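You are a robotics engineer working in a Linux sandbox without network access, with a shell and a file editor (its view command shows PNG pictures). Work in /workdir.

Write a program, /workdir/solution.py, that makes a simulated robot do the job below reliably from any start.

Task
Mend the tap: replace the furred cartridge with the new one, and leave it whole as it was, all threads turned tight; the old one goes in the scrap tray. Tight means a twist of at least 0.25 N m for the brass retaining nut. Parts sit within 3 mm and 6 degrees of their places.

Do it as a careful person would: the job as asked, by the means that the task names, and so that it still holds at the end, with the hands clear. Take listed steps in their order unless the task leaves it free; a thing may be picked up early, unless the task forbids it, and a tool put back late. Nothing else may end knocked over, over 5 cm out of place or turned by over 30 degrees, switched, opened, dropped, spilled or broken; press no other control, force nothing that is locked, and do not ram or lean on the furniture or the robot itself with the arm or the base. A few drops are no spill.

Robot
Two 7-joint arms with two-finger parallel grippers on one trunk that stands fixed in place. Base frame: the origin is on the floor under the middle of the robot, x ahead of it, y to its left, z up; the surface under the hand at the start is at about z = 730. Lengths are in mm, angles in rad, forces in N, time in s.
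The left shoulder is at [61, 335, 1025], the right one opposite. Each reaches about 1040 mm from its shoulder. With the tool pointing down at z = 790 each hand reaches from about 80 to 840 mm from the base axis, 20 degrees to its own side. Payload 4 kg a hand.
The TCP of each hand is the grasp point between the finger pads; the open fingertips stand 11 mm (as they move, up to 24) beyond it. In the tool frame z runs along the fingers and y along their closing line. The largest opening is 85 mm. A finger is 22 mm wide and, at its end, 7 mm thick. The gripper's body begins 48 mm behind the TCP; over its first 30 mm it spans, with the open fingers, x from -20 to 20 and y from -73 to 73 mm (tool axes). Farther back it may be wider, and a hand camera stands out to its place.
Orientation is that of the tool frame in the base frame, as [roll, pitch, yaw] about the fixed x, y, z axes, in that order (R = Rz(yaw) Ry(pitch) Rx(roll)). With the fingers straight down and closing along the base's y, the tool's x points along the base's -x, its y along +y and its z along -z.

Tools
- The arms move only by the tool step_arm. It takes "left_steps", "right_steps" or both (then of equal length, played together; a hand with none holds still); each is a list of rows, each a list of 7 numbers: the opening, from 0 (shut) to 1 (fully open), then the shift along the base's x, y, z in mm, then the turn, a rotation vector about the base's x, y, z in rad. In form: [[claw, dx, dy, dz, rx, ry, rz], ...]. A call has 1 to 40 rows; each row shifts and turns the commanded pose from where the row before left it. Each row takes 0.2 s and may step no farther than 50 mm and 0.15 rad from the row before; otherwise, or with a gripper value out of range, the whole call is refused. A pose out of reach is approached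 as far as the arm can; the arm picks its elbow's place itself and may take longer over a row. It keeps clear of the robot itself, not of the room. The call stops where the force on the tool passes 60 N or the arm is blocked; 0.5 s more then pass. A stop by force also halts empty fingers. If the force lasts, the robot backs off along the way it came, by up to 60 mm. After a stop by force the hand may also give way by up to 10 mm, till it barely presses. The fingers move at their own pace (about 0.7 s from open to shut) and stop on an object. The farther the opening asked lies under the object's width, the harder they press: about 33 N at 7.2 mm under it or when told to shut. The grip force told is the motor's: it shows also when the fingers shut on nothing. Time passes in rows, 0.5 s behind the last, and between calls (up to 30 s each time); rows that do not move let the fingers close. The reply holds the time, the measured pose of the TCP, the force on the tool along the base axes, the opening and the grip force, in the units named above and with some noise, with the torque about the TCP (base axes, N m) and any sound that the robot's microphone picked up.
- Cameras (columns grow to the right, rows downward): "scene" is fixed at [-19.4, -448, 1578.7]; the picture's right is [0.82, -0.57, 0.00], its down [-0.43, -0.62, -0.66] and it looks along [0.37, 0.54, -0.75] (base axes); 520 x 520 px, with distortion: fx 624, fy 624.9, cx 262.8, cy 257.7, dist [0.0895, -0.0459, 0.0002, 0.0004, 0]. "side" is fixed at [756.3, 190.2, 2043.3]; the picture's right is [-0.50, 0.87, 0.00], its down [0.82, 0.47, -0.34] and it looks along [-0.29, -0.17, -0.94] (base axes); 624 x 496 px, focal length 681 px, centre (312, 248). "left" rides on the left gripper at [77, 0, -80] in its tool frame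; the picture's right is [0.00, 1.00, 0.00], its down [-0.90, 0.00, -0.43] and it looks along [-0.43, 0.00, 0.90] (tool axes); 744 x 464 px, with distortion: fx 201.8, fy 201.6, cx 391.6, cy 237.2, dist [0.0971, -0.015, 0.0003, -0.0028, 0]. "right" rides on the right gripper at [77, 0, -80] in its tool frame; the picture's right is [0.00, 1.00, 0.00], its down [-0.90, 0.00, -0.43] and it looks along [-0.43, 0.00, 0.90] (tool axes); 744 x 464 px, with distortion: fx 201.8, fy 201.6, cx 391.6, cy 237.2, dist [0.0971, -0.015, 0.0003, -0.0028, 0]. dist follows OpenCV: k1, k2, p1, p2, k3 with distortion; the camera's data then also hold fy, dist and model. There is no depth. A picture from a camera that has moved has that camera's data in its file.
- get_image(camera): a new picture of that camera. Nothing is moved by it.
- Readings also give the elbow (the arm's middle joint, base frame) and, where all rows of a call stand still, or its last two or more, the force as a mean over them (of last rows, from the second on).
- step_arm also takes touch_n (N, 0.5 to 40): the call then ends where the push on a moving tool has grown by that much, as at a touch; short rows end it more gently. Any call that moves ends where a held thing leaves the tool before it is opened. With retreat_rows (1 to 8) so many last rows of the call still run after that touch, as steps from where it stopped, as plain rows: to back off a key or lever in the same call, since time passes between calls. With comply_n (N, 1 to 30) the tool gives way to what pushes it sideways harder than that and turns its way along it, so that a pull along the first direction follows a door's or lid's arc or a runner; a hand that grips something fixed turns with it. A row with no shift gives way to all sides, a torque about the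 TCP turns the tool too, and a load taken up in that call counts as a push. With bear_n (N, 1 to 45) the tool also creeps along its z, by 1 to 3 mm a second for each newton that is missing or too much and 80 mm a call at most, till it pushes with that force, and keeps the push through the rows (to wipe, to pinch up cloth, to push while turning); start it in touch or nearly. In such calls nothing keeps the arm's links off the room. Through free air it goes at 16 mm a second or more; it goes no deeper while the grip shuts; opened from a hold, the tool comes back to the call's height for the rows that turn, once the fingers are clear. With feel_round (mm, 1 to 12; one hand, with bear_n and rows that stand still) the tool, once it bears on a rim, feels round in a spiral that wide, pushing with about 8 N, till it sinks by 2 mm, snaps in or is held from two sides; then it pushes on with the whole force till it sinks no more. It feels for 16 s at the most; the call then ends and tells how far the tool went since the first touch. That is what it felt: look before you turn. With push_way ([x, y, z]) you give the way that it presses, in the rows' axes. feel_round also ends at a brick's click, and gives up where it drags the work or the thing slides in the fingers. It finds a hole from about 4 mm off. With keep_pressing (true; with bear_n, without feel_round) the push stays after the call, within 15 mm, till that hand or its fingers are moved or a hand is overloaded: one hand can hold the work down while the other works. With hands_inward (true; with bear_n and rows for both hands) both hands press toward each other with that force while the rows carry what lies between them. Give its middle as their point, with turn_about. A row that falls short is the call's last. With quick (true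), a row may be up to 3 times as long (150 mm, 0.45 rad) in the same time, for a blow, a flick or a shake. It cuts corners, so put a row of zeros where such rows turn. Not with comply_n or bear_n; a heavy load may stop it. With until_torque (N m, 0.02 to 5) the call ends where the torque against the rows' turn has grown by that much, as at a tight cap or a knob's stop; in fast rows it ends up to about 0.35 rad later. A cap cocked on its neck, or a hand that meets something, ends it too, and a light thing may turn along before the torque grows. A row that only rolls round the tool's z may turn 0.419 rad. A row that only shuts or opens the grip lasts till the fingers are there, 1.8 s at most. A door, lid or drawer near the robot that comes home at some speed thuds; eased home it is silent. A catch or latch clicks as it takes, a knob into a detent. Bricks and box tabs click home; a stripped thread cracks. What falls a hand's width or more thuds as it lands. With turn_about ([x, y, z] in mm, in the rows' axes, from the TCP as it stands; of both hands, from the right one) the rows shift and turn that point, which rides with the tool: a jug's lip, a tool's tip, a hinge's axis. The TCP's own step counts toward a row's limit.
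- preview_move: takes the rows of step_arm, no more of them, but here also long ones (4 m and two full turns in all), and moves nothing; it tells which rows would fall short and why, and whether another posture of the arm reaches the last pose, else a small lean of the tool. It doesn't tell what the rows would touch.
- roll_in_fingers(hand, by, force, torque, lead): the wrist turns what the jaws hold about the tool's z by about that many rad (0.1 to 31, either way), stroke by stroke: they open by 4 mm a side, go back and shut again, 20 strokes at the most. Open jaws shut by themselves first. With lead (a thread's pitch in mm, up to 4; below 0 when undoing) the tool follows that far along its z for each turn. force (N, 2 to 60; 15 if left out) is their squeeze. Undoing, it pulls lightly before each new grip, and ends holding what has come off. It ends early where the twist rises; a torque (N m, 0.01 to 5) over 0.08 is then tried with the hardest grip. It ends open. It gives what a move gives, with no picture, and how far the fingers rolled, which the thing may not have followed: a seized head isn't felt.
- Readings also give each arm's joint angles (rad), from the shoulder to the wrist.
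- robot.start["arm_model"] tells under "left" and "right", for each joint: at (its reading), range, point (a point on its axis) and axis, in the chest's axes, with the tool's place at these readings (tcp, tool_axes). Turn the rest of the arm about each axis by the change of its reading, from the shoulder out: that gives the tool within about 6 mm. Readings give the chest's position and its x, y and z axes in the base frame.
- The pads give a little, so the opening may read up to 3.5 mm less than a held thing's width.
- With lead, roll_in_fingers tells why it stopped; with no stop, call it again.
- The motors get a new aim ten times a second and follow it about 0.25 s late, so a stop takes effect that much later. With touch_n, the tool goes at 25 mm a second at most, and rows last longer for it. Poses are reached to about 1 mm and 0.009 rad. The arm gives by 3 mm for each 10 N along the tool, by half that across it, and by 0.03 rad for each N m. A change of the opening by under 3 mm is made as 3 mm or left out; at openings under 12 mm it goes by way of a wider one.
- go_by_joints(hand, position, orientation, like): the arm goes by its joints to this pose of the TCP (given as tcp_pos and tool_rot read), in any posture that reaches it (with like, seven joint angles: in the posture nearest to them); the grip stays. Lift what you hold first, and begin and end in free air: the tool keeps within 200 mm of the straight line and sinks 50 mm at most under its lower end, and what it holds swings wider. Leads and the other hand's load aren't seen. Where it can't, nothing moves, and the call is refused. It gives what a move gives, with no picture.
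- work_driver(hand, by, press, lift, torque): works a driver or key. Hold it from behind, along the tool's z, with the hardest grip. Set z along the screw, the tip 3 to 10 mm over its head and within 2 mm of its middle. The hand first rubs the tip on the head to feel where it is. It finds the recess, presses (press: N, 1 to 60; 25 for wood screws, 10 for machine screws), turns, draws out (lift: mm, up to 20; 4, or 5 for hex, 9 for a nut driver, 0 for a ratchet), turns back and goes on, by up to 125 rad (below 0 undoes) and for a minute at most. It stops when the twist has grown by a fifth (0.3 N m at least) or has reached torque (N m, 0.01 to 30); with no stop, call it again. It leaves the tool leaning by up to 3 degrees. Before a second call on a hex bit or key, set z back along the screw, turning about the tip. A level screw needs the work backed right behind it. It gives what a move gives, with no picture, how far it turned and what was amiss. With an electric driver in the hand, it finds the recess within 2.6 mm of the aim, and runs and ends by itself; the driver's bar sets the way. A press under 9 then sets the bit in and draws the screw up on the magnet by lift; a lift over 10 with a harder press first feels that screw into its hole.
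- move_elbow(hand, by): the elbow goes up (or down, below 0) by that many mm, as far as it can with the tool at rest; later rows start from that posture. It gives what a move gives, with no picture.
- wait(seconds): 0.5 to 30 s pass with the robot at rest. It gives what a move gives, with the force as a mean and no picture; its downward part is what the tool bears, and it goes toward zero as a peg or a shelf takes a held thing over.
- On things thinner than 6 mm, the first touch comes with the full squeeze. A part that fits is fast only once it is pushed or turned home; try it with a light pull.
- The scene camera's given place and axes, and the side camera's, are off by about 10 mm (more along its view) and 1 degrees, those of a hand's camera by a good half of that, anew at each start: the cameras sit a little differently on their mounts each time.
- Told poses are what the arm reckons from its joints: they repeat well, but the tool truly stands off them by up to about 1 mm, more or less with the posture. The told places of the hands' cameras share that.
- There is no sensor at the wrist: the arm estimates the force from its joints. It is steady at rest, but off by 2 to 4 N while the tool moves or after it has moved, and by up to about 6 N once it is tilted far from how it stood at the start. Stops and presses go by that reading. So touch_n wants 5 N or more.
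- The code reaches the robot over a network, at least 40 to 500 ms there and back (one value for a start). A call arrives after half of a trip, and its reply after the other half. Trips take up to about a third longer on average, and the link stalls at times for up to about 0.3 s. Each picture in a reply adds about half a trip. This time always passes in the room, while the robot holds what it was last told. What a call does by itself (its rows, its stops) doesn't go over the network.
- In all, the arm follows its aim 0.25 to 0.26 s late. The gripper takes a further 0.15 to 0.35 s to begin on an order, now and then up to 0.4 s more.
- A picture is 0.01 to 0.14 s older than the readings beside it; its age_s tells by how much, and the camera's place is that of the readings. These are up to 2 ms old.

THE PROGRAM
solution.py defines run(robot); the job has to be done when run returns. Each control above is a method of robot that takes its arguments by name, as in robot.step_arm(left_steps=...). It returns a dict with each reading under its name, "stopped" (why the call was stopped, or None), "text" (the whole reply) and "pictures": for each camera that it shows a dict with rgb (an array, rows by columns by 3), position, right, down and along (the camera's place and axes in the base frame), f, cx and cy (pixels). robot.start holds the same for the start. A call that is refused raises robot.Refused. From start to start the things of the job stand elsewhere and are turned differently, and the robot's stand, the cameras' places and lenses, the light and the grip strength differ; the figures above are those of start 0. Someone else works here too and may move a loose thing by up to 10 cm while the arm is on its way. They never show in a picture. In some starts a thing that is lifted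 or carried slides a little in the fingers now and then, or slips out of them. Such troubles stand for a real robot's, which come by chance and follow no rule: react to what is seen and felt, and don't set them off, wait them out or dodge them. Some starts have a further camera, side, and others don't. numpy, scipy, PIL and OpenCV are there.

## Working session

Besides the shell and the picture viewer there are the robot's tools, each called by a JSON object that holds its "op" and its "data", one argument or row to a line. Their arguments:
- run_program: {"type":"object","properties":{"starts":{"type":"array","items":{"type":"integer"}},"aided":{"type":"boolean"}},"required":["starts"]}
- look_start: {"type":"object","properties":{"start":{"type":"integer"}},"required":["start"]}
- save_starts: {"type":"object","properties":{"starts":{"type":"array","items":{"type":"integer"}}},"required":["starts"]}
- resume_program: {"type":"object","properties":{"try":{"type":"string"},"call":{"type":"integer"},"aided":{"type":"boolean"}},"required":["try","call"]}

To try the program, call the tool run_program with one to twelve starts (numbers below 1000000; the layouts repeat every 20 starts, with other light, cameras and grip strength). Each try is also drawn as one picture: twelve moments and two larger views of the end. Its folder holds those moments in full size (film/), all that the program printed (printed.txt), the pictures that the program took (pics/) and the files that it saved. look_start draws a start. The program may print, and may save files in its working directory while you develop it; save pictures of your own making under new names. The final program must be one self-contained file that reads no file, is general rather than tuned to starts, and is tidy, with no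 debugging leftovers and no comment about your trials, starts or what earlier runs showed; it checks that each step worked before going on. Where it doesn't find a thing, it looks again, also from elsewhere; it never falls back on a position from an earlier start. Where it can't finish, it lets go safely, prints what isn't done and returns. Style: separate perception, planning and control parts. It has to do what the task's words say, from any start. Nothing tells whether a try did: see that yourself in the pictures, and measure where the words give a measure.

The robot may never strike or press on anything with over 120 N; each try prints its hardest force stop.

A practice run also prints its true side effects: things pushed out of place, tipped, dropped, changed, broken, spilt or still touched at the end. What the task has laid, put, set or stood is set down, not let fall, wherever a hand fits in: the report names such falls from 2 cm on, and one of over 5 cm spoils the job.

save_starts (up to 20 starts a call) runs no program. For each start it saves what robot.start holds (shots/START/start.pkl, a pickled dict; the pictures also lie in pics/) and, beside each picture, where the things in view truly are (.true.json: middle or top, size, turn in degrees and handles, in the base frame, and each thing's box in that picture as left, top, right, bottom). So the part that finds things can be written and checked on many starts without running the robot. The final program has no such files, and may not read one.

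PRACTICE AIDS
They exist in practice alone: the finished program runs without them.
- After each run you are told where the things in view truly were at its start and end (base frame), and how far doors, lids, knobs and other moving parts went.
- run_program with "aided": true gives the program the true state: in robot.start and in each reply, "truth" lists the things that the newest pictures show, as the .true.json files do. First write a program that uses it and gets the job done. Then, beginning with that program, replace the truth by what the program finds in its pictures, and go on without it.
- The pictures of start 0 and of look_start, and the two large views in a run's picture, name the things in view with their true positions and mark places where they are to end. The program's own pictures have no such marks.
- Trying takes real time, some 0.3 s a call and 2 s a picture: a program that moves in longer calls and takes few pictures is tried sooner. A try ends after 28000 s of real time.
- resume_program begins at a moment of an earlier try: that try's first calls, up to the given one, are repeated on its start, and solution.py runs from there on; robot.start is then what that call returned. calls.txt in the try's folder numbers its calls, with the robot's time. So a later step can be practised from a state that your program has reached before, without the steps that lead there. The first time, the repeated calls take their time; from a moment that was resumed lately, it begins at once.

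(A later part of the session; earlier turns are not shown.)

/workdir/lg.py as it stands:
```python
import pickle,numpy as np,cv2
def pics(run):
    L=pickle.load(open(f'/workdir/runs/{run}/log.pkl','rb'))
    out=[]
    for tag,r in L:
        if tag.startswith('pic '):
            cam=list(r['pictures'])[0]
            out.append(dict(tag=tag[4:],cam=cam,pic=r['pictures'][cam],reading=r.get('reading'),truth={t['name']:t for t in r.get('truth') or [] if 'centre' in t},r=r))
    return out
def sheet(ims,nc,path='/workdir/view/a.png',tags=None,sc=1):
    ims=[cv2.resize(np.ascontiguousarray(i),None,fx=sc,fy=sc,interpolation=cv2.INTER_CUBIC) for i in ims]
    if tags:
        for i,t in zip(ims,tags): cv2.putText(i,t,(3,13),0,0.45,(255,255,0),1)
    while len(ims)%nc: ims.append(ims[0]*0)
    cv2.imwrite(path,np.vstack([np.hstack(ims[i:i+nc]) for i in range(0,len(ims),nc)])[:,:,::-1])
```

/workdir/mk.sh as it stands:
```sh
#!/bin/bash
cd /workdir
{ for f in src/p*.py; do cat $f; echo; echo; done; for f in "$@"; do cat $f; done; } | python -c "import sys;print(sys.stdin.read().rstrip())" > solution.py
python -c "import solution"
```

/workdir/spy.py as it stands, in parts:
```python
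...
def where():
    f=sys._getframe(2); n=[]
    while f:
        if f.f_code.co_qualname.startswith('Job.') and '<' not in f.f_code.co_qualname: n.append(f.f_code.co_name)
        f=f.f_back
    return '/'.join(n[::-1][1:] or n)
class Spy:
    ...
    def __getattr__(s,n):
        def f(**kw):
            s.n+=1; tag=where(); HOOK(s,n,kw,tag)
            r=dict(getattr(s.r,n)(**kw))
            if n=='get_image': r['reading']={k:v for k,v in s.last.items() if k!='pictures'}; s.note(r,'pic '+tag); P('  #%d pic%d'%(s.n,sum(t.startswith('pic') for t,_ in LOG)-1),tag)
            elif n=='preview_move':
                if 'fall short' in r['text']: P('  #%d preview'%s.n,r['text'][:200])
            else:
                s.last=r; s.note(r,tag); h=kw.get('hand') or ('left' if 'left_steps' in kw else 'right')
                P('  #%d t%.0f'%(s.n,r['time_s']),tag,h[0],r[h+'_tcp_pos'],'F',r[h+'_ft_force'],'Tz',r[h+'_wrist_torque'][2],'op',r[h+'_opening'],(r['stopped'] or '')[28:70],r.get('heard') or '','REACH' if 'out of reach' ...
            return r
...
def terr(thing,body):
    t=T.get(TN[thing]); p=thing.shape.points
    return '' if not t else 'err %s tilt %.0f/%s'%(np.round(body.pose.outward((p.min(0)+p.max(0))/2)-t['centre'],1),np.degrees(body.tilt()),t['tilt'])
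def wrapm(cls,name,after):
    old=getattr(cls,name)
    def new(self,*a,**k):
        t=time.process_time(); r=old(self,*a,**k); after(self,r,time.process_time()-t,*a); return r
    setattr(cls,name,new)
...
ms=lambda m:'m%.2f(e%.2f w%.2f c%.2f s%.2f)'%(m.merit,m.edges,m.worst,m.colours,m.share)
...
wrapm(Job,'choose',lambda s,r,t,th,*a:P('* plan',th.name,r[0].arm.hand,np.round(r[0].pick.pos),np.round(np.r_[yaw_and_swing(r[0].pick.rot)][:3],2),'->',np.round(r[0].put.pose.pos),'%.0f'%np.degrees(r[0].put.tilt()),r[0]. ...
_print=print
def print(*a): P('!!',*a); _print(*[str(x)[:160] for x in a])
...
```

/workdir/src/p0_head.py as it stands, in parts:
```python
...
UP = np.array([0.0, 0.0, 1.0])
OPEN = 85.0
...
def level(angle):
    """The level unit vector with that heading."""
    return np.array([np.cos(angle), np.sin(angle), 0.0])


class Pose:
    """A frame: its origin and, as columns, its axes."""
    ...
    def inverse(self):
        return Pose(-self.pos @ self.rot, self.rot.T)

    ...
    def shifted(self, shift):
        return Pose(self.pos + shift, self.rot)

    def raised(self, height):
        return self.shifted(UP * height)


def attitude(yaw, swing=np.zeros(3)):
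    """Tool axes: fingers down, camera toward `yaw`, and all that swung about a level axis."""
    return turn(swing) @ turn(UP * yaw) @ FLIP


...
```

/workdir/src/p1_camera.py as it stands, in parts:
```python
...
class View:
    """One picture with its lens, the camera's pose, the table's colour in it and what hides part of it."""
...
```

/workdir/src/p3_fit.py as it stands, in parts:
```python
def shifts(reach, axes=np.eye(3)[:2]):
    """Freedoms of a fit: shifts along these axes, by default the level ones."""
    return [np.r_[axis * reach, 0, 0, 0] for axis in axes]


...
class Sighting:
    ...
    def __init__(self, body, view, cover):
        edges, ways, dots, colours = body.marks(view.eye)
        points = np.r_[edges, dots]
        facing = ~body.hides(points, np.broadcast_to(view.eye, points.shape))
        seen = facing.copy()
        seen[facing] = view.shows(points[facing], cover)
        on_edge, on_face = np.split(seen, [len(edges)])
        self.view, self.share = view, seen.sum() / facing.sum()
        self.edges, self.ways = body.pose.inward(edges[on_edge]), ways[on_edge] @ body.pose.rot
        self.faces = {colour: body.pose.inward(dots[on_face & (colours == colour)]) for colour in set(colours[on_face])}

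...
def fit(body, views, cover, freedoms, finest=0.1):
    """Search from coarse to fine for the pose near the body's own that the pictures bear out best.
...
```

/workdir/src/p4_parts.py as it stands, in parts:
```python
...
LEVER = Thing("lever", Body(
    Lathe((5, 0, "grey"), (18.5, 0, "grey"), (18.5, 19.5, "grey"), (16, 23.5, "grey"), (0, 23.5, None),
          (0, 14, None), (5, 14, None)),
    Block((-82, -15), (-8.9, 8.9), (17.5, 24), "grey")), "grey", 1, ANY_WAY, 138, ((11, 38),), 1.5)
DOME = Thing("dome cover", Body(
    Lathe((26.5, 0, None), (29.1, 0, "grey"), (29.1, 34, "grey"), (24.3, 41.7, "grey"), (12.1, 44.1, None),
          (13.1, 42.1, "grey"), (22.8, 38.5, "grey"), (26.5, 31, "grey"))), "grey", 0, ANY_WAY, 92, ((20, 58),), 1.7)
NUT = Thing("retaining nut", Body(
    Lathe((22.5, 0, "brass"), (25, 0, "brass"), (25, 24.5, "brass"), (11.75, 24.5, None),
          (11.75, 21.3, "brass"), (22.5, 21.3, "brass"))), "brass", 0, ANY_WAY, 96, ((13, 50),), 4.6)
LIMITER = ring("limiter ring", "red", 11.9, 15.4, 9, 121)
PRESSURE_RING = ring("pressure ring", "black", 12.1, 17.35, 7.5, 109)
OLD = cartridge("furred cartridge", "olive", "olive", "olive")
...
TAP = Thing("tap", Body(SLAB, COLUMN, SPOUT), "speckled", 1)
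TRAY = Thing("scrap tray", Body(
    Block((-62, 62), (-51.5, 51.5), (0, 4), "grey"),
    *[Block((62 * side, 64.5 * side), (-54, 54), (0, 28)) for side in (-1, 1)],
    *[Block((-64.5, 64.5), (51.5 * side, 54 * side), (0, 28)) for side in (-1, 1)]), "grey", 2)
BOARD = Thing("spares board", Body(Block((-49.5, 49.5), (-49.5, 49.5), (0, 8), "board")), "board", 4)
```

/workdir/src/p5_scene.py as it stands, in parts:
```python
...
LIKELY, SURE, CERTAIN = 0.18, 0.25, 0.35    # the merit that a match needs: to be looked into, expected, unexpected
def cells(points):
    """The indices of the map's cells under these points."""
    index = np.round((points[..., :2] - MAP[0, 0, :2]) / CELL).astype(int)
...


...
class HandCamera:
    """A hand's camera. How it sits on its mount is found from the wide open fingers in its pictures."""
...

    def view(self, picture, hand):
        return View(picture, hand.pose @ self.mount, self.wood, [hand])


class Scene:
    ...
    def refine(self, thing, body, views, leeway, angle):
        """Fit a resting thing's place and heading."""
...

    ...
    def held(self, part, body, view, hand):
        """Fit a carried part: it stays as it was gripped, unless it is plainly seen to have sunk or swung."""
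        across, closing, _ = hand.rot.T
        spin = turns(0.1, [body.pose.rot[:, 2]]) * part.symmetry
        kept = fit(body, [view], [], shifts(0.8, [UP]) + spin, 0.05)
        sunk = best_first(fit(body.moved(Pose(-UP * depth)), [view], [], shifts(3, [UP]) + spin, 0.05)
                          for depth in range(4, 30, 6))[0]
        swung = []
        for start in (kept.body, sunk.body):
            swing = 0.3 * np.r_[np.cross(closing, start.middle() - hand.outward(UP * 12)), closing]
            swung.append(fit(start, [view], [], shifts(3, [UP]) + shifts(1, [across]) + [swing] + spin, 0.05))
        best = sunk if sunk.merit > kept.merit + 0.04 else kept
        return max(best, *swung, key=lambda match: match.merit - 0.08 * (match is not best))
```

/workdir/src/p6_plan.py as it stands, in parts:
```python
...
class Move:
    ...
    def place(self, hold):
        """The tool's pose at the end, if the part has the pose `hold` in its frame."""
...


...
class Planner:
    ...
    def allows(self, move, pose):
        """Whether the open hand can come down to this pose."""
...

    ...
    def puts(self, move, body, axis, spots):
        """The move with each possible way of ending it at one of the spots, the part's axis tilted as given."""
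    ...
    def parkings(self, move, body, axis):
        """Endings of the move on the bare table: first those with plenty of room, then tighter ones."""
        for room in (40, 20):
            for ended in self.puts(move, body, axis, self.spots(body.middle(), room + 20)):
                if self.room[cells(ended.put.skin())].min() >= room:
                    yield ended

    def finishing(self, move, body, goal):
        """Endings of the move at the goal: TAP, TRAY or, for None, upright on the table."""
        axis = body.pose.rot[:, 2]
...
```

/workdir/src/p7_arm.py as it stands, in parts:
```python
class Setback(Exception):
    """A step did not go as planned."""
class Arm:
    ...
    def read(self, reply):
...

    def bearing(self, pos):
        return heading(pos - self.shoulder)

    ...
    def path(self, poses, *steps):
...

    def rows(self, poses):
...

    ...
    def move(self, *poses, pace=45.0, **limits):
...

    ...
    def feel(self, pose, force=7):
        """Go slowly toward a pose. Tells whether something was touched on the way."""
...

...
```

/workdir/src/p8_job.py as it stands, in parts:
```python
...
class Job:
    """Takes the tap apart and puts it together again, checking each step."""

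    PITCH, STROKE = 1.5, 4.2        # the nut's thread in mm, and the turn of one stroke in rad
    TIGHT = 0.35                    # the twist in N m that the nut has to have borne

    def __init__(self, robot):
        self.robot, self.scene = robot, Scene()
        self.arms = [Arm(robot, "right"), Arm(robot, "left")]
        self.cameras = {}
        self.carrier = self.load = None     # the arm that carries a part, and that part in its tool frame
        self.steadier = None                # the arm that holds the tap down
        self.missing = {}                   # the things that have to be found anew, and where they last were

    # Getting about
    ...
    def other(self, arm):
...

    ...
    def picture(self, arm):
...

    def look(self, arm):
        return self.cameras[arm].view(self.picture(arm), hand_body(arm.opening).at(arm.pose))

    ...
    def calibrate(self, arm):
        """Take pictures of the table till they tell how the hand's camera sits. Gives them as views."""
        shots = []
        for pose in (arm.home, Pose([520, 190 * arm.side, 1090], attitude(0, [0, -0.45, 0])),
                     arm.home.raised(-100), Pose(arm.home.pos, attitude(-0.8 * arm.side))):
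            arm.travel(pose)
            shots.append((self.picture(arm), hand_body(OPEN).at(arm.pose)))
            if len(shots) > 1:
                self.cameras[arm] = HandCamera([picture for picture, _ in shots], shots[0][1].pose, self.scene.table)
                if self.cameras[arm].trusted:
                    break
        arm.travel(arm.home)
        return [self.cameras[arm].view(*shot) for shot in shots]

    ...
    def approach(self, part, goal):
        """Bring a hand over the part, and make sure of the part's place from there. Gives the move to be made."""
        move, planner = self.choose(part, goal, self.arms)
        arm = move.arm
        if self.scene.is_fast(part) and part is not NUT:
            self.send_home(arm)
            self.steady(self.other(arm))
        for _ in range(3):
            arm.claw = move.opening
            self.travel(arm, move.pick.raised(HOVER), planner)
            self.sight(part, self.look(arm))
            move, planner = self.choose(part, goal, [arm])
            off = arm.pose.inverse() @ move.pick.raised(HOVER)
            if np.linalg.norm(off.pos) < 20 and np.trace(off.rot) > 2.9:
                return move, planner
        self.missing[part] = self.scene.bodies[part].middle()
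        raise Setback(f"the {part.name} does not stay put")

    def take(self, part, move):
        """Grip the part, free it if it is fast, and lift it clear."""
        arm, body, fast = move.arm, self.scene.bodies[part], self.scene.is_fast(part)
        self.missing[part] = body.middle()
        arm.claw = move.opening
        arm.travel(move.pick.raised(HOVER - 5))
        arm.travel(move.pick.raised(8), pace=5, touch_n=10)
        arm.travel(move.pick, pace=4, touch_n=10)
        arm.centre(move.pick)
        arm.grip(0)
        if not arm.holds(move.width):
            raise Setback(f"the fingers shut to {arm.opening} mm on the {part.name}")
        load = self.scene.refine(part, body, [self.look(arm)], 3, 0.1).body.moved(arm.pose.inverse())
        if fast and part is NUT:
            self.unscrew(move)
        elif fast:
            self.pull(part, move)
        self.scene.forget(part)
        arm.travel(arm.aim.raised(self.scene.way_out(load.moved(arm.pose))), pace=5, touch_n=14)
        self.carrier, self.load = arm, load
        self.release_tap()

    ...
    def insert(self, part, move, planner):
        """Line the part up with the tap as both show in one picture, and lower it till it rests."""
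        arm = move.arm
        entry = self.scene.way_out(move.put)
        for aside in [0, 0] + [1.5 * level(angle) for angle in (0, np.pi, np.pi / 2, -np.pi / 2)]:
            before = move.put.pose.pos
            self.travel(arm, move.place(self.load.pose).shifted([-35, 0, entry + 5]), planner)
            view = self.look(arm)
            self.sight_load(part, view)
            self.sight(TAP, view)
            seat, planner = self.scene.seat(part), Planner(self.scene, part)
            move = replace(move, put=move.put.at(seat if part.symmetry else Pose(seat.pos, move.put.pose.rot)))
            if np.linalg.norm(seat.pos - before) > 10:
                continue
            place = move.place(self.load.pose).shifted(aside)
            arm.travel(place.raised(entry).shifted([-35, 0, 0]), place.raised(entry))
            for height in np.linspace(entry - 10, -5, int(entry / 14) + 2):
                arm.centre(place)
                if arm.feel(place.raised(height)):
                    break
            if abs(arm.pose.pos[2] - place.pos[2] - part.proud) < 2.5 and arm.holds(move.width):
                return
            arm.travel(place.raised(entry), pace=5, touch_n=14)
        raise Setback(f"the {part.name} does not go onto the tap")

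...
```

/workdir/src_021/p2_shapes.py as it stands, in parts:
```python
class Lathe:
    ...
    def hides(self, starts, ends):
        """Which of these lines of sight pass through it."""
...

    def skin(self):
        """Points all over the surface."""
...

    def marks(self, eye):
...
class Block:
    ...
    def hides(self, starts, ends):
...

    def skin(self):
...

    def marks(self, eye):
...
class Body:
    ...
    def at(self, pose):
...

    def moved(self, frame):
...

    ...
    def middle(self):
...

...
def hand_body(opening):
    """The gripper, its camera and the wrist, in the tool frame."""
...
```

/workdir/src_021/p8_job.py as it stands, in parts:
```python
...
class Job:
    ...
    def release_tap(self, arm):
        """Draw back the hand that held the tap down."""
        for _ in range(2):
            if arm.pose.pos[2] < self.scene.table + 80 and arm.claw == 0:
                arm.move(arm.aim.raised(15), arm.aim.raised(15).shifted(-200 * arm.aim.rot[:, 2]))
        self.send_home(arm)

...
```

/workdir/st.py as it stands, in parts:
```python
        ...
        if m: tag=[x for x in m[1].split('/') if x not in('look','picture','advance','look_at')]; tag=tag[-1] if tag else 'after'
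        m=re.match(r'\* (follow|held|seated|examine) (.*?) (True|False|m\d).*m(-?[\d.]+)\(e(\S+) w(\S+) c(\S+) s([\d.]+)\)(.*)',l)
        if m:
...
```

```bash
cd /workdir && python - <<'P'
import sys; sys.path.insert(0,'/workdir')
import lg,cv2,numpy as np
P=lg.pics('023_start85')
ims=[P[i]['pic']['rgb'] for i in (1,3)]
lg.sheet(ims,1,sc=1.6)
P
```

```text
(no output)
```

View /workdir/view/a.png

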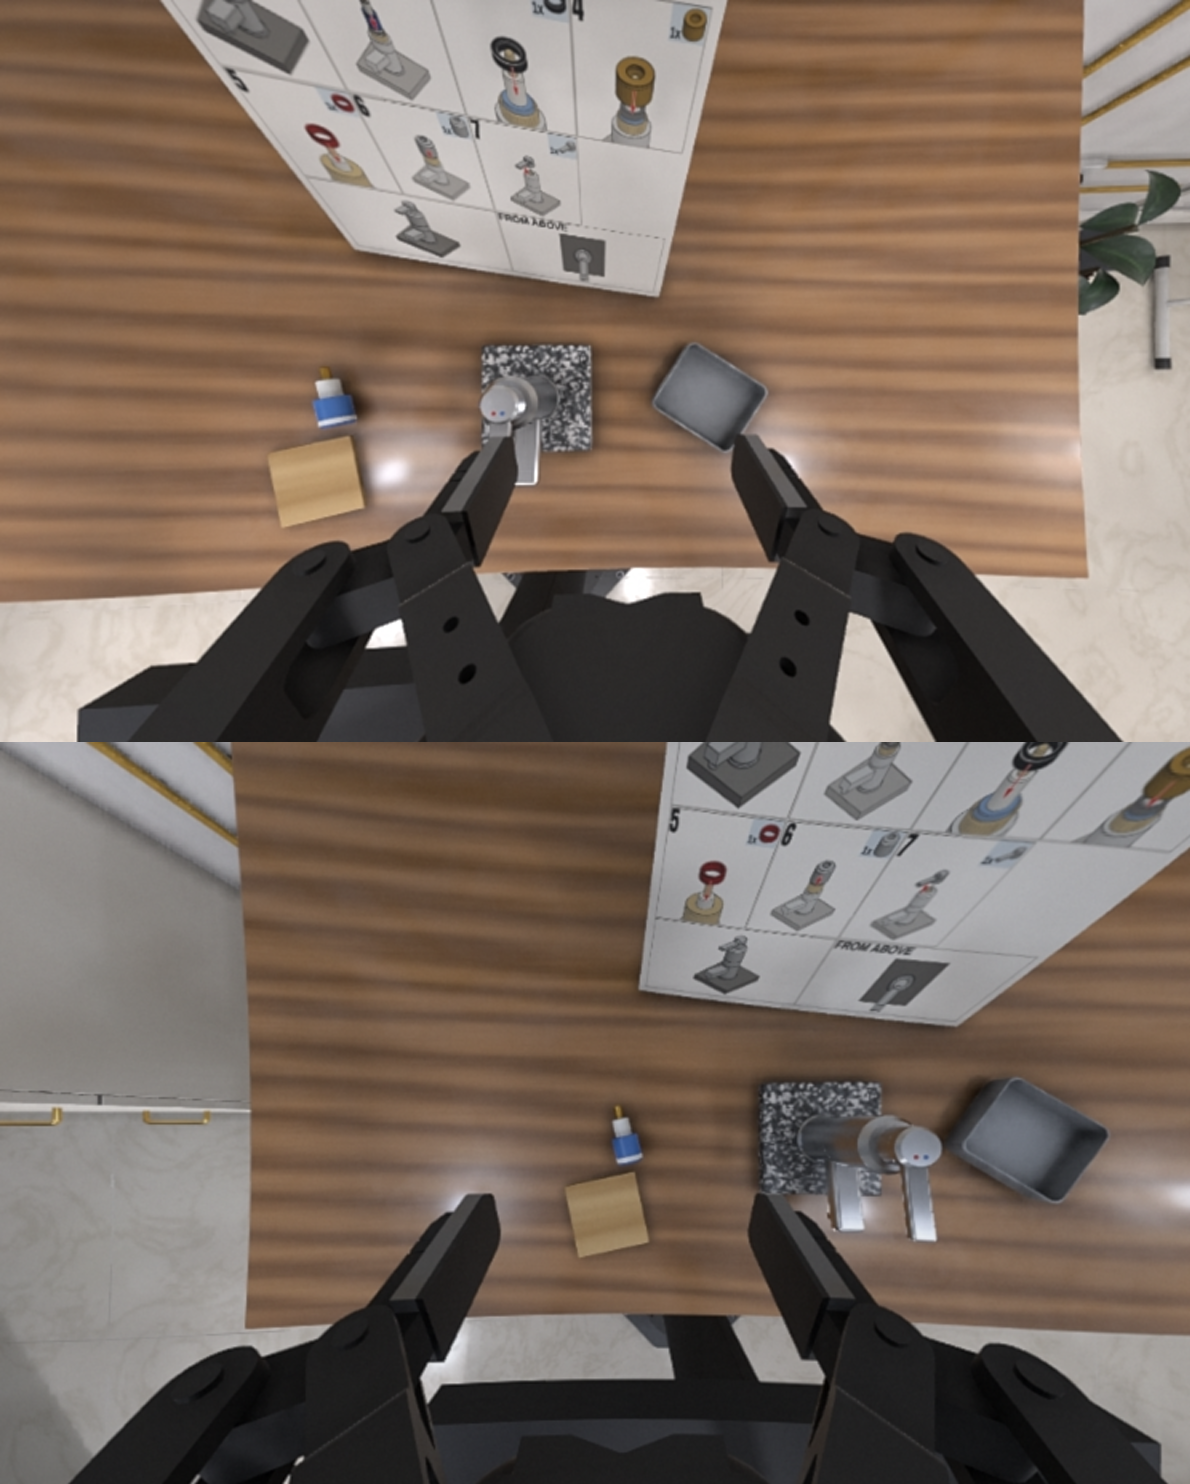

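```bash
cd /workdir && rm -rf src_023 && cp -r src src_023 && python - <<'P'
import re
def sub(f,a,b,n=1):
    s=open('src/'+f).read(); assert s.count(a)>=1,(f,a); assert n==0 or s.count(a)==n,(f,a,s.count(a)); open('src/'+f,'w').write(s.replace(a,b))
# 1 share, other hand as cover
sub('p3_fit.py','self.view, self.share = view, seen.sum() / facing.sum()','self.view, self.share = view, seen.sum() / min(facing.sum(), 700)')
sub('p5_scene.py','''    def view(self, picture, hand):
        return View(picture, hand.pose @ self.mount, self.wood, [hand])''','''    def view(self, picture, hands):
        """`hands` are the bodies of the camera's own hand and of any other that may be in the way."""
        return View(picture, hands[0].pose @ self.mount, self.wood, hands)''')
sub('p8_job.py','return self.cameras[arm].view(self.picture(arm), hand_body(arm.opening).at(arm.pose))','return self.cameras[arm].view(self.picture(arm), [arm.body(), self.other(arm).body()])')
sub('p8_job.py','''            shots.append((self.picture(arm), hand_body(OPEN).at(arm.pose)))
            if len(shots) > 1:
                self.cameras[arm] = HandCamera([picture for picture, _ in shots], shots[0][1].pose, self.scene.table)''','''            pictures.append(self.picture(arm))
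            hands.append(arm.body())
            if len(pictures) > 1:
                self.cameras[arm] = HandCamera(pictures, hands[0].pose, self.scene.table)''')
sub('p8_job.py','        shots = []\n','        pictures, hands = [], []\n')
sub('p8_job.py','return [self.cameras[arm].view(*shot) for shot in shots]','return [self.cameras[arm].view(picture, [hand]) for picture, hand in zip(pictures, hands)]')
sub('p7_arm.py','''    def bearing(self, pos):''','''    def body(self):
        return hand_body(self.opening).at(self.pose)

    def bearing(self, pos):''')
sub('p7_arm.py','''        for _ in range(3):
            if np.linalg.norm((self.pose.pos - pose.pos)[:2]) > 0.4:''','''        for _ in range(2):
            if np.linalg.norm((self.pose.pos - pose.pos)[:2]) > 0.5:''')
# 2 held
sub('p5_scene.py','kept = fit(body, [view], [], shifts(0.8, [UP]) + spin, 0.05)','kept = fit(body, [view], [], shifts(0.8, [UP]), 0.05)')
sub('p5_scene.py','shifts(3, [UP]) + spin, 0.05)\n                          for','shifts(3, [UP]), 0.05)\n                          for')
# 3 after-grip look
sub('p8_job.py','''        load = self.scene.refine(part, body, [self.look(arm)], 3, 0.1).body.moved(arm.pose.inverse())
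''','''        match = self.scene.refine(part, body, [self.look(arm)], 6, 0.1)
        if match.merit < LIKELY or np.linalg.norm(match.body.middle() - body.middle()) > 6:
            raise Setback(f"the {part.name} is not between the fingers as it should be")
        load = match.body.moved(arm.pose.inverse())
''')
# 4 parking
sub('p6_plan.py','''        """Endings of the move on the bare table: first those with plenty of room, then tighter ones."""
        for room in (40, 20):
            for ended in self.puts(move, body, axis, self.spots(body.middle(), room + 20)):
                if self.room[cells(ended.put.skin())].min() >= room:
                    yield ended
''','''        """Endings of the move on the bare table: first those with plenty of room, then tighter ones."""
        handy = (spot for spot in self.spots(body.middle(), 60)
                 if self.allows(move, Pose(spot + UP * 30, attitude(0))))
        for room, spots in ((40, list(handy)), (20, self.spots(body.middle(), 40))):
            for ended in self.puts(move, body, axis, spots):
                if self.room[cells(ended.put.skin())].min() >= room:
                    yield ended
''')
P
sed -i 's/C\[p\[.cam.\]\].view(p\[.pic.\],hand_of(p))/C[p["cam"]].view(p["pic"],[hand_of(p)])/' fx.py && cat dev.py t30.py && python - <<'P'
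import sys; sys.path.insert(0,'/workdir')
from fx import *
v=Pose([-120,0,200])
for th in (LEVER,DOME,NUT,LIMITER,PRESSURE_RING,OLD,TAP,TRAY,BOARD):
    b=th.shape; e,w,d,c=b.marks(v.pos); p=np.r_[e,d]; print(th.name,(~b.hides(p,np.broadcast_to(v.pos,p.shape))).sum())
P
```

```text
import glob,pickle,numpy as np,cv2,time,os
import lg
def load(*names):
    g={}
    for n in names: exec(compile(open(glob.glob(f'/workdir/src/{n}*.py')[0]).read(),n,'exec'),g)
    return g
def axis(T):
    t=T['mixer tap body']; a=np.radians(t['yaw']+90); return np.array(t['centre'][:2])+16*np.array([np.cos(a),np.sin(a)])
from fx import *
P=views2('022_start64'); S=scene2(P); T=P[-1]['T']
for x in (*COVERS,OLD): S.forget(x); S.note(x,tpose(T[TN[x]]))
S.note(NEW,tpose(T[TN[NEW]]))
class R: start=pickle.load(open('runs/022_start64/log.pkl','rb'))[0][1]
A=[Arm(R,'right'),Arm(R,'left')]; pl=Planner(S,NEW); t=time.time()
for m in first(3,pl.plans(A,TAP,A,LEANS)): print(m.arm.hand,m.put.pose.pos,time.time()-t)
lever 301
dome cover 469
retaining nut 301
limiter ring 151
pressure ring 164
furred cartridge 370
tap 845
scrap tray 874
spares board 332
```

```bash
cd /workdir && sed -i 's/min(facing.sum(), 700)/min(facing.sum(), 500)/' src/p3_fit.py && python - <<'P'
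import re,glob
for f in sorted(glob.glob('/workdir/runs/023*/out.txt')):
    L=open(f).read().split('\n')
    for i,l in enumerate(L):
        if 'mount/insert' in l and 'changed by' in l and 'open_hand' not in L[i+1] and 'screw' not in L[i+1]:
            print(f.split('/')[-2]); 
            j=i
            while not L[j].startswith('* held'): j-=1
            print(L[j][:200]); print(L[j+1][:200]); print('\n'.join(x[:110] for x in L[i-2:i+2]))
            j=i+1
            while not L[j].startswith('* held'): j+=1
            print(L[j][:200]); print(L[j+1][:200])
            while 'changed by' not in L[j]: j+=1
            print(L[j][:110])
P
```

```text
023_start67
* held new cartridge m0.44(e0.44 w0.44 c0.75 s0.88) -> m0.44(e0.44 w0.44 c0.75 s0.88) moved [0.  0.  0.8] 0.0deg err [-0.9  0.5 -0.6] tilt 0/1
* follow tap True m0.36(e0.36 w0.39 c0.73 s1.00) err [ 0.1  0.4 -0.5] tilt 0/0 0s
  #220 t402 advance/mount/insert l [481.2, 80.5, 882.3] F [-7.0, 0.2, 0.7] Tz -0.1 op 22.1   
  #221 t404 advance/mount/insert l [481.3, 81.1, 882.3] F [-7.5, 0.3, 0.0] Tz -0.21 op 22.1   
  #222 t405 advance/mount/insert l [480.8, 80.9, 874.2] F [-2.0, -0.8, -0.7] Tz -0.13 op 22.1 : the force on t
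  #223 t408 advance/mount/insert l [481.4, 80.6, 914.5] F [-0.9, -0.6, 0.0] Tz -0.19 op 22.1   
* held new cartridge m0.46(e0.46 w0.47 c0.77 s0.87) -> m0.46(e0.46 w0.47 c0.77 s0.87) moved [ 0.   0.  -0.5] 0.0deg err [-1.3  0.7 -1.4] tilt 0/2
* follow tap True m0.38(e0.38 w0.42 c0.72 s1.00) err [-0.3  0.7 -0.5] tilt 0/0 0s
  #237 t425 advance/mount/insert l [481.0, 80.5, 865.6] F [-1.6, -0.8, 1.1] Tz -0.02 op 22.1 : the force on th
023_start85
* held retaining nut m0.67(e0.67 w0.64 c0.90 s0.63) -> m0.67(e0.67 w0.64 c0.90 s0.63) moved [ 0.   0.  -0.4] 0.0deg err [-0.4 -0.4 -0.3] tilt 0/0
* follow tap True m0.39(e0.39 w0.40 c0.63 s1.00) err [ 1.8  0.1 -0.5] tilt 0/0 0s
  #337 t620 advance/mount/insert r [533.2, -69.7, 879.2] F [-0.3, 0.5, -1.0] Tz 0.14 op 50.0   
  #338 t622 advance/mount/insert r [533.4, -70.0, 868.6] F [0.4, 1.3, -1.2] Tz 0.27 op 50.0   
  #339 t623 advance/mount/insert r [532.9, -69.6, 865.0] F [-2.1, 0.2, -1.5] Tz 0.09 op 50.0 ): the force on t
  #340 t626 advance/mount/insert r [533.4, -69.5, 921.6] F [0.3, 0.3, -1.7] Tz 0.04 op 50.0   
* held retaining nut m0.67(e0.67 w0.63 c0.90 s0.63) -> m0.67(e0.67 w0.63 c0.90 s0.63) moved [0. 0. 0.] 0.0deg err [-0.5 -0.4 -1.3] tilt 0/0
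* follow tap True m0.39(e0.39 w0.40 c0.64 s1.00) err [ 1.3  0.1 -0.5] tilt 0/0 0s
  #363 t653 advance/mount/insert r [531.9, -70.3, 855.0] F [-2.6, -0.7, -0.2] Tz 0.39 op 50.0 ): the force on 
023_start85
* held dome cover m0.72(e0.73 w0.65 c0.40 s1.00) -> m0.72(e0.73 w0.65 c0.40 s1.00) moved [0.  0.  0.2] 0.0deg err [-1.9  0.1 -0.4] tilt 0/0
* follow tap True m0.42(e0.42 w0.45 c0.61 s1.00) err [-0.6  1.  -0.5] tilt 0/0 0s
  #467 t827 advance/mount/insert l [531.5, -69.2, 882.5] F [0.1, -0.8, -0.1] Tz 0.13 op 57.7   
  #468 t828 advance/mount/insert l [531.0, -69.1, 871.0] F [-1.0, -1.6, 0.4] Tz 0.03 op 57.7   
  #469 t830 advance/mount/insert l [531.3, -69.4, 863.0] F [-2.6, -0.8, -0.5] Tz -0.12 op 57.7 : the force on 
  #470 t834 advance/mount/insert l [531.5, -69.1, 926.8] F [0.3, -0.5, -1.3] Tz -0.19 op 57.7   
* held dome cover m0.72(e0.72 w0.65 c0.40 s1.00) -> m0.72(e0.72 w0.65 c0.40 s1.00) moved [ 0.  0. -0.] 0.0deg err [-2.1 -0.3 -0.4] tilt 0/0
* follow tap True m0.42(e0.42 w0.45 c0.61 s1.00) err [-0.8  0.5 -0.5] tilt 0/0 0s
  #484 t852 advance/mount/insert l [530.6, -69.9, 854.2] F [0.1, 0.6, 1.1] Tz 0.01 op 57.7 : the force on the 
```

```bash
cd /workdir && python - <<'P'
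def sub(f,a,b,n=1):
    s=open(f).read(); assert s.count(a)==n,(f,a,s.count(a)); open(f,'w').write(s.replace(a,b))
sub('src/p8_job.py','''        for aside in [0, 0] + [1.5 * level(angle) for angle in (0, np.pi, np.pi / 2, -np.pi / 2)]:''','''        for aside in self.ASIDES:''')
sub('src/p8_job.py','''            place = move.place(self.load.pose).shifted(aside)''','''            place = move.place(self.load.pose).shifted([*aside, 0])''')
sub('src/p8_job.py','''    TIGHT = 0.35                    # the twist in N m that the nut has to have borne
''','''    TIGHT = 0.35                    # the twist in N m that the nut has to have borne
    ASIDES = ((0, 0), (0, 0), (-1.5, 0), (1.5, 0), (0, -1.5), (0, 1.5), (-3, 0), (3, 0))    # aims for a part that snags
''')
sub('src/p8_job.py','''                if arm.feel(place.raised(height)):
                    break''','''                if all(arm.feel(place.raised(height)) for _ in range(2)):
                    break''')
sub('spy.py','''s.n+=1; tag=where(); HOOK(s,n,kw,tag)
            r=dict(getattr(s.r,n)(**kw))''','''s.n+=1; tag=where()
            r=dict(HOOK(s,n,kw,tag) or getattr(s.r,n)(**kw))''')
sub('spy.py','''_print=print''','''wrapm(Scene,'refine',lambda s,r,t,th,b,*a:sys._getframe(2).f_code.co_name=='take' and P('* gripped',th.name,'True',ms(r),terr(th,r.body),'moved',np.round(r.body.middle()-b.middle(),1)))
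_print=print''')
sub('st.py','follow|held|seated|examine','follow|held|seated|examine|gripped')
P
cat > hook.py <<'P'

RNG=[None]; DROPS=[0]
def HOOK(s,n,kw,tag):
    if RNG[0] is None: RNG[0]=np.random.default_rng(int(s.start['pictures']['scene']['rgb'].sum()))
    rng=RNG[0]
    if n!='step_arm' or DROPS[0]>=3: return
    lift=tag.endswith('advance/take') and kw.get('touch_n')==14
    carry=tag.endswith(('set_down/travel','insert/travel'))
    if not(lift and rng.random()<.07 or carry and rng.random()<.16): return
    key=[k for k in kw if k.endswith('_steps')][0]; rows=kw[key]; h=key[:-6]
    k=int(rng.integers(1,len(rows)+1)); DROPS[0]+=1
    r=s.r.step_arm(**{**kw,key:rows[:k]}); op=r[h+'_opening']
    s.r.step_arm(**{key:[[min(1,(op+8)/85),0,0,0,0,0,0]]})
    r=dict(s.r.step_arm(**{key:[[0,0,0,0,0,0,0]]})); s.n+=2
    r['stopped']='x'*28+'DROPPED by hook'; P('!! DROP',tag,k,len(rows),r[h+'_tcp_pos'],op); _print('DROP',op)
    return r
P
./mk.sh spy.py hook.py
```

```text
(no output)
```

{"op": "run_program", "data": {
  "starts": [110,111,112,113,114,115],
  "aided": true
}}

```text
start 110: the program ran to its end; ended at 1748 s after 716 calls; force stops 0; side effects: none; picture: runs/024_start110/film.png
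truly, at the start (base frame, mm): new cartridge middle [417.0, 271.0, 777.0], turned 142.0 degrees; chrome dome cover middle [581.0, -20.0, 845.0], turned -90.0 degrees; chrome tap lever middle [550.0, -20.0, 881.0], turned -90.0 degrees; scrap tray top [609.0, -295.0, 734.0], turned -89.0 degrees; spares board middle [478.0, 246.0, 734.0], turned -69.0 degrees; mixer tap body middle [565.0, -20.0, 783.0], turned -90.0 degrees; scrap tray middle [609.0, -295.0, 744.0], turned -89.0 degrees
truly, at the end (base frame, mm): new cartridge middle [417.0, 271.0, 777.0], turned 142.0 degrees; black pressure ring middle [537.0, 63.0, 746.0], turned 158.0 degrees; red limiter ring middle [443.0, -87.0, 734.0], turned -90.0 degrees; brass retaining nut middle [430.0, -189.0, 742.0], turned -120.0 degrees; chrome dome cover middle [379.0, 125.0, 752.0], turned -94.0 degrees; chrome tap lever middle [561.0, -155.0, 743.0], turned -92.0 degrees; furred cartridge middle [581.0, -20.0, 841.0], turned -90.0 degrees; scrap tray top [609.0, -295.0, 734.0], turned -89.0 degrees; spares board middle [478.0, 246.0, 734.0], turned -69.0 degrees; scrap tray middle [609.0, -295.0, 744.0], turned -89.0 degrees
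DROP 58.0
Trying again: the right hand did not arrive (xxxxxxxxxxxxxxxxxxxxxxxxxxxxDROPPED by hook)
DROP 34.8
Trying again: the right hand did not arrive (xxxxxxxxxxxxxxxxxxxxxxxxxxxxDROPPED by hook)
DROP 34.8
Trying again: the left hand did not arrive (xxxxxxxxxxxxxxxxxxxxxxxxxxxxDROPPED by hook)
Trying again: there is no way to move the pressure ring
Trying again: there is no way to move the pressure ring
Trying again: there is no way to move the pressure ring
Trying again: there is no way to move the pressure ring
Trying again: there is no way to move the pressure ring
Trying again: there is no way to move the pressure ring
Trying again: there is no way to move the pressure ring
Trying again: there is no way to move the pressure ring
Stopped: the pressure ring is not to be found. Not done: take off the pressure ring, scrap the furred cartridge, fit the new cartridge, fit the pressure ring, f

start 111: the program ran to its end; ended at 1151 s after 649 calls; force stops 0; side effects: none; picture: runs/024_start111/film.png
truly, at the start (base frame, mm): new cartridge middle [308.0, 319.0, 769.0], turned -158.0 degrees; chrome dome cover middle [481.0, -20.0, 845.0], turned -90.0 degrees; chrome tap lever middle [450.0, -20.0, 881.0], turned -90.0 degrees; scrap tray top [337.0, -271.0, 734.0], turned -76.0 degrees; scrap tray middle [337.0, -271.0, 744.0], turned -76.0 degrees; spares board middle [509.0, 208.0, 734.0], turned -91.0 degrees; mixer tap body middle [465.0, -20.0, 783.0], turned -90.0 degrees; mixer tap leaflet middle [734.0, -117.0, 863.0], turned -83.0 degrees
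truly, at the end (base frame, mm): new cartridge middle [481.0, -20.0, 841.0], turned -175.0 degrees; red limiter ring middle [481.0, -19.0, 855.0], turned -90.0 degrees; chrome dome cover middle [481.0, -19.0, 845.0], turned -92.0 degrees; chrome tap lever middle [449.0, -20.0, 881.0], turned -90.0 degrees; furred cartridge middle [333.0, -270.0, 773.0], turned -90.0 degrees; scrap tray top [337.0, -271.0, 734.0], turned -76.0 degrees; spares board middle [509.0, 208.0, 734.0], turned -91.0 degrees; scrap tray middle [337.0, -271.0, 744.0], turned -76.0 degrees; mixer tap leaflet middle [734.0, -117.0, 863.0], turned -83.0 degrees
DROP 34.6
Trying again: the right hand did not arrive (xxxxxxxxxxxxxxxxxxxxxxxxxxxxDROPPED by hook)
Trying again: the fingers shut to 22.0 mm on the pressure ring
Trying again: the fingers shut to 22.0 mm on the pressure ring
Trying again: the fingers shut to 22.0 mm on the pressure ring
Trying again: the fingers shut to 22.0 mm on the pressure ring
Trying again: the fingers shut to 22.0 mm on the pressure ring
Trying again: the fingers shut to 22.0 mm on the pressure ring
DROP 22.0
Trying again: the right hand did not arrive (xxxxxxxxxxxxxxxxxxxxxxxxxxxxDROPPED by hook)
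DROP 22.0
Trying again: the left hand did not arrive (xxxxxxxxxxxxxxxxxxxxxxxxxxxxDROPPED by hook)
The tap is mended.

start 112: the program ran to its end; ended at 1006 s after 527 calls; force stops 0; side effects: none; picture: runs/024_start112/film.png
truly, at the start (base frame, mm): new cartridge middle [667.0, 298.0, 769.0], turned 144.0 degrees; chrome dome cover middle [631.0, 30.0, 845.0], turned -90.0 degrees; chrome tap lever middle [600.0, 30.0, 881.0], turned -90.0 degrees; scrap tray top [542.0, -301.0, 734.0], turned -91.0 degrees; spares board middle [479.0, 292.0, 734.0], turned -87.0 degrees; mixer tap body middle [615.0, 30.0, 783.0], turned -90.0 degrees; scrap tray middle [542.0, -301.0, 744.0], turned -91.0 degrees
truly, at the end (base frame, mm): new cartridge middle [632.0, 30.0, 841.0], turned 144.0 degrees; chrome dome cover middle [631.0, 30.0, 845.0], turned -67.0 degrees; chrome tap lever middle [600.0, 31.0, 881.0], turned -90.0 degrees; furred cartridge middle [546.0, -298.0, 773.0], turned -90.0 degrees; scrap tray top [542.0, -301.0, 734.0], turned -91.0 degrees; spares board middle [479.0, 292.0, 734.0], turned -87.0 degrees; scrap tray middle [542.0, -301.0, 744.0], turned -91.0 degrees
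DROP 58.1
Trying again: the left hand did not arrive (xxxxxxxxxxxxxxxxxxxxxxxxxxxxDROPPED by hook)
DROP 22.1
Trying again: the right hand did not arrive (xxxxxxxxxxxxxxxxxxxxxxxxxxxxDROPPED by hook)
DROP 31.7
Trying again: the left hand did not arrive (xxxxxxxxxxxxxxxxxxxxxxxxxxxxDROPPED by hook)
The tap is mended.

start 113: the program ran to its end; ended at 787 s after 516 calls; force stops 0; side effects: none; picture: runs/024_start113/film.png
truly, at the start (base frame, mm): new cartridge middle [534.0, 270.0, 769.0], turned 174.0 degrees; chrome dome cover middle [481.0, -120.0, 845.0], turned -90.0 degrees; chrome tap lever middle [450.0, -120.0, 881.0], turned -90.0 degrees; scrap tray top [439.0, -395.0, 734.0], turned -100.0 degrees; spares board middle [410.0, 215.0, 734.0], turned -57.0 degrees; scrap tray middle [439.0, -395.0, 744.0], turned -100.0 degrees; mixer tap body middle [465.0, -120.0, 783.0], turned -90.0 degrees; mixer tap leaflet middle [775.0, -188.0, 863.0], turned -99.0 degrees
truly, at the end (base frame, mm): new cartridge middle [481.0, -120.0, 841.0], turned 173.0 degrees; red limiter ring middle [480.0, -120.0, 855.0], turned -101.0 degrees; chrome dome cover middle [481.0, -120.0, 845.0], turned -90.0 degrees; chrome tap lever middle [449.0, -119.0, 881.0], turned -91.0 degrees; furred cartridge middle [440.0, -394.0, 773.0], turned -90.0 degrees; scrap tray top [439.0, -395.0, 734.0], turned -100.0 degrees; scrap tray middle [439.0, -395.0, 744.0], turned -100.0 degrees; spares board middle [410.0, 215.0, 734.0], turned -57.0 degrees; mixer tap body middle [465.0, -120.0, 783.0], turned -90.0 degrees; mixer tap leaflet middle [775.0, -188.0, 863.0], turned -99.0 degrees
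DROP 31.6
Trying again: the right hand did not arrive (xxxxxxxxxxxxxxxxxxxxxxxxxxxxDROPPED by hook)
Trying again: the fingers shut to 0.0 mm on the limiter ring
DROP 31.2
Trying again: the right hand did not arrive (xxxxxxxxxxxxxxxxxxxxxxxxxxxxDROPPED by hook)
The tap is mended.

start 114: the program ran to its end; ended at 1163 s after 622 calls; force stops 0; side effects: none; picture: runs/024_start114/film.png
truly, at the start (base frame, mm): new cartridge middle [381.0, 110.0, 777.0], turned -8.0 degrees; chrome dome cover middle [481.0, -120.0, 845.0], turned -90.0 degrees; chrome tap lever middle [450.0, -120.0, 881.0], turned -90.0 degrees; scrap tray top [501.0, -426.0, 734.0], turned -83.0 degrees; spares board middle [400.0, 140.0, 734.0], turned -116.0 degrees; scrap tray middle [501.0, -426.0, 744.0], turned -83.0 degrees; mixer tap body middle [465.0, -120.0, 783.0], turned -90.0 degrees
truly, at the end (base frame, mm): new cartridge middle [481.0, -119.0, 841.0], turned -13.0 degrees; red limiter ring middle [481.0, -120.0, 855.0], turned -89.0 degrees; brass retaining nut middle [481.0, -119.0, 838.0], turned -128.0 degrees; chrome dome cover middle [481.0, -119.0, 845.0], turned -169.0 degrees; chrome tap lever middle [449.0, -121.0, 881.0], turned -88.0 degrees; furred cartridge middle [501.0, -426.0, 773.0], turned -86.0 degrees; scrap tray top [501.0, -426.0, 734.0], turned -83.0 degrees; scrap tray middle [501.0, -426.0, 744.0], turned -83.0 degrees; mixer tap body middle [465.0, -120.0, 783.0], turned -90.0 degrees; spares board middle [400.0, 140.0, 734.0], turned -116.0 degrees; mixer tap leaflet middle [763.0, -134.0, 863.0], turned -93.0 degrees
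DROP 58.0
Trying again: the right hand did not arrive (xxxxxxxxxxxxxxxxxxxxxxxxxxxxDROPPED by hook)
DROP 56.8
Trying again: the right hand did not arrive (xxxxxxxxxxxxxxxxxxxxxxxxxxxxDROPPED by hook)
DROP 57.1
Trying again: the right hand did not arrive (xxxxxxxxxxxxxxxxxxxxxxxxxxxxDROPPED by hook)
The tap is mended.

start 115: the program ran to its end; ended at 836 s after 491 calls; force stops 0; side effects: none; picture: runs/024_start115/film.png
truly, at the start (base frame, mm): new cartridge middle [456.0, 155.0, 747.0], turned 159.0 degrees; chrome dome cover middle [531.0, -70.0, 845.0], turned -90.0 degrees; chrome tap lever middle [500.0, -70.0, 881.0], turned -90.0 degrees; scrap tray top [391.0, -339.0, 734.0], turned -77.0 degrees; scrap tray middle [391.0, -339.0, 744.0], turned -77.0 degrees; spares board middle [468.0, 264.0, 734.0], turned -111.0 degrees; mixer tap body middle [515.0, -70.0, 783.0], turned -90.0 degrees
truly, at the end (base frame, mm): new cartridge middle [531.0, -70.0, 841.0], turned -79.0 degrees; red limiter ring middle [531.0, -70.0, 855.0], turned -72.0 degrees; chrome dome cover middle [531.0, -70.0, 845.0], turned -90.0 degrees; chrome tap lever middle [500.0, -69.0, 881.0], turned -92.0 degrees; furred cartridge middle [391.0, -339.0, 773.0], turned -90.0 degrees; scrap tray top [391.0, -339.0, 734.0], turned -77.0 degrees; spares board middle [468.0, 264.0, 734.0], turned -111.0 degrees; scrap tray middle [391.0, -339.0, 744.0], turned -77.0 degrees; mixer tap body middle [515.0, -70.0, 783.0], turned -90.0 degrees
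DROP 49.9
Trying again: the right hand did not arrive (xxxxxxxxxxxxxxxxxxxxxxxxxxxxDROPPED by hook)
DROP 37.8
Trying again: the right hand did not arrive (xxxxxxxxxxxxxxxxxxxxxxxxxxxxDROPPED by hook)
The tap is mended.
```

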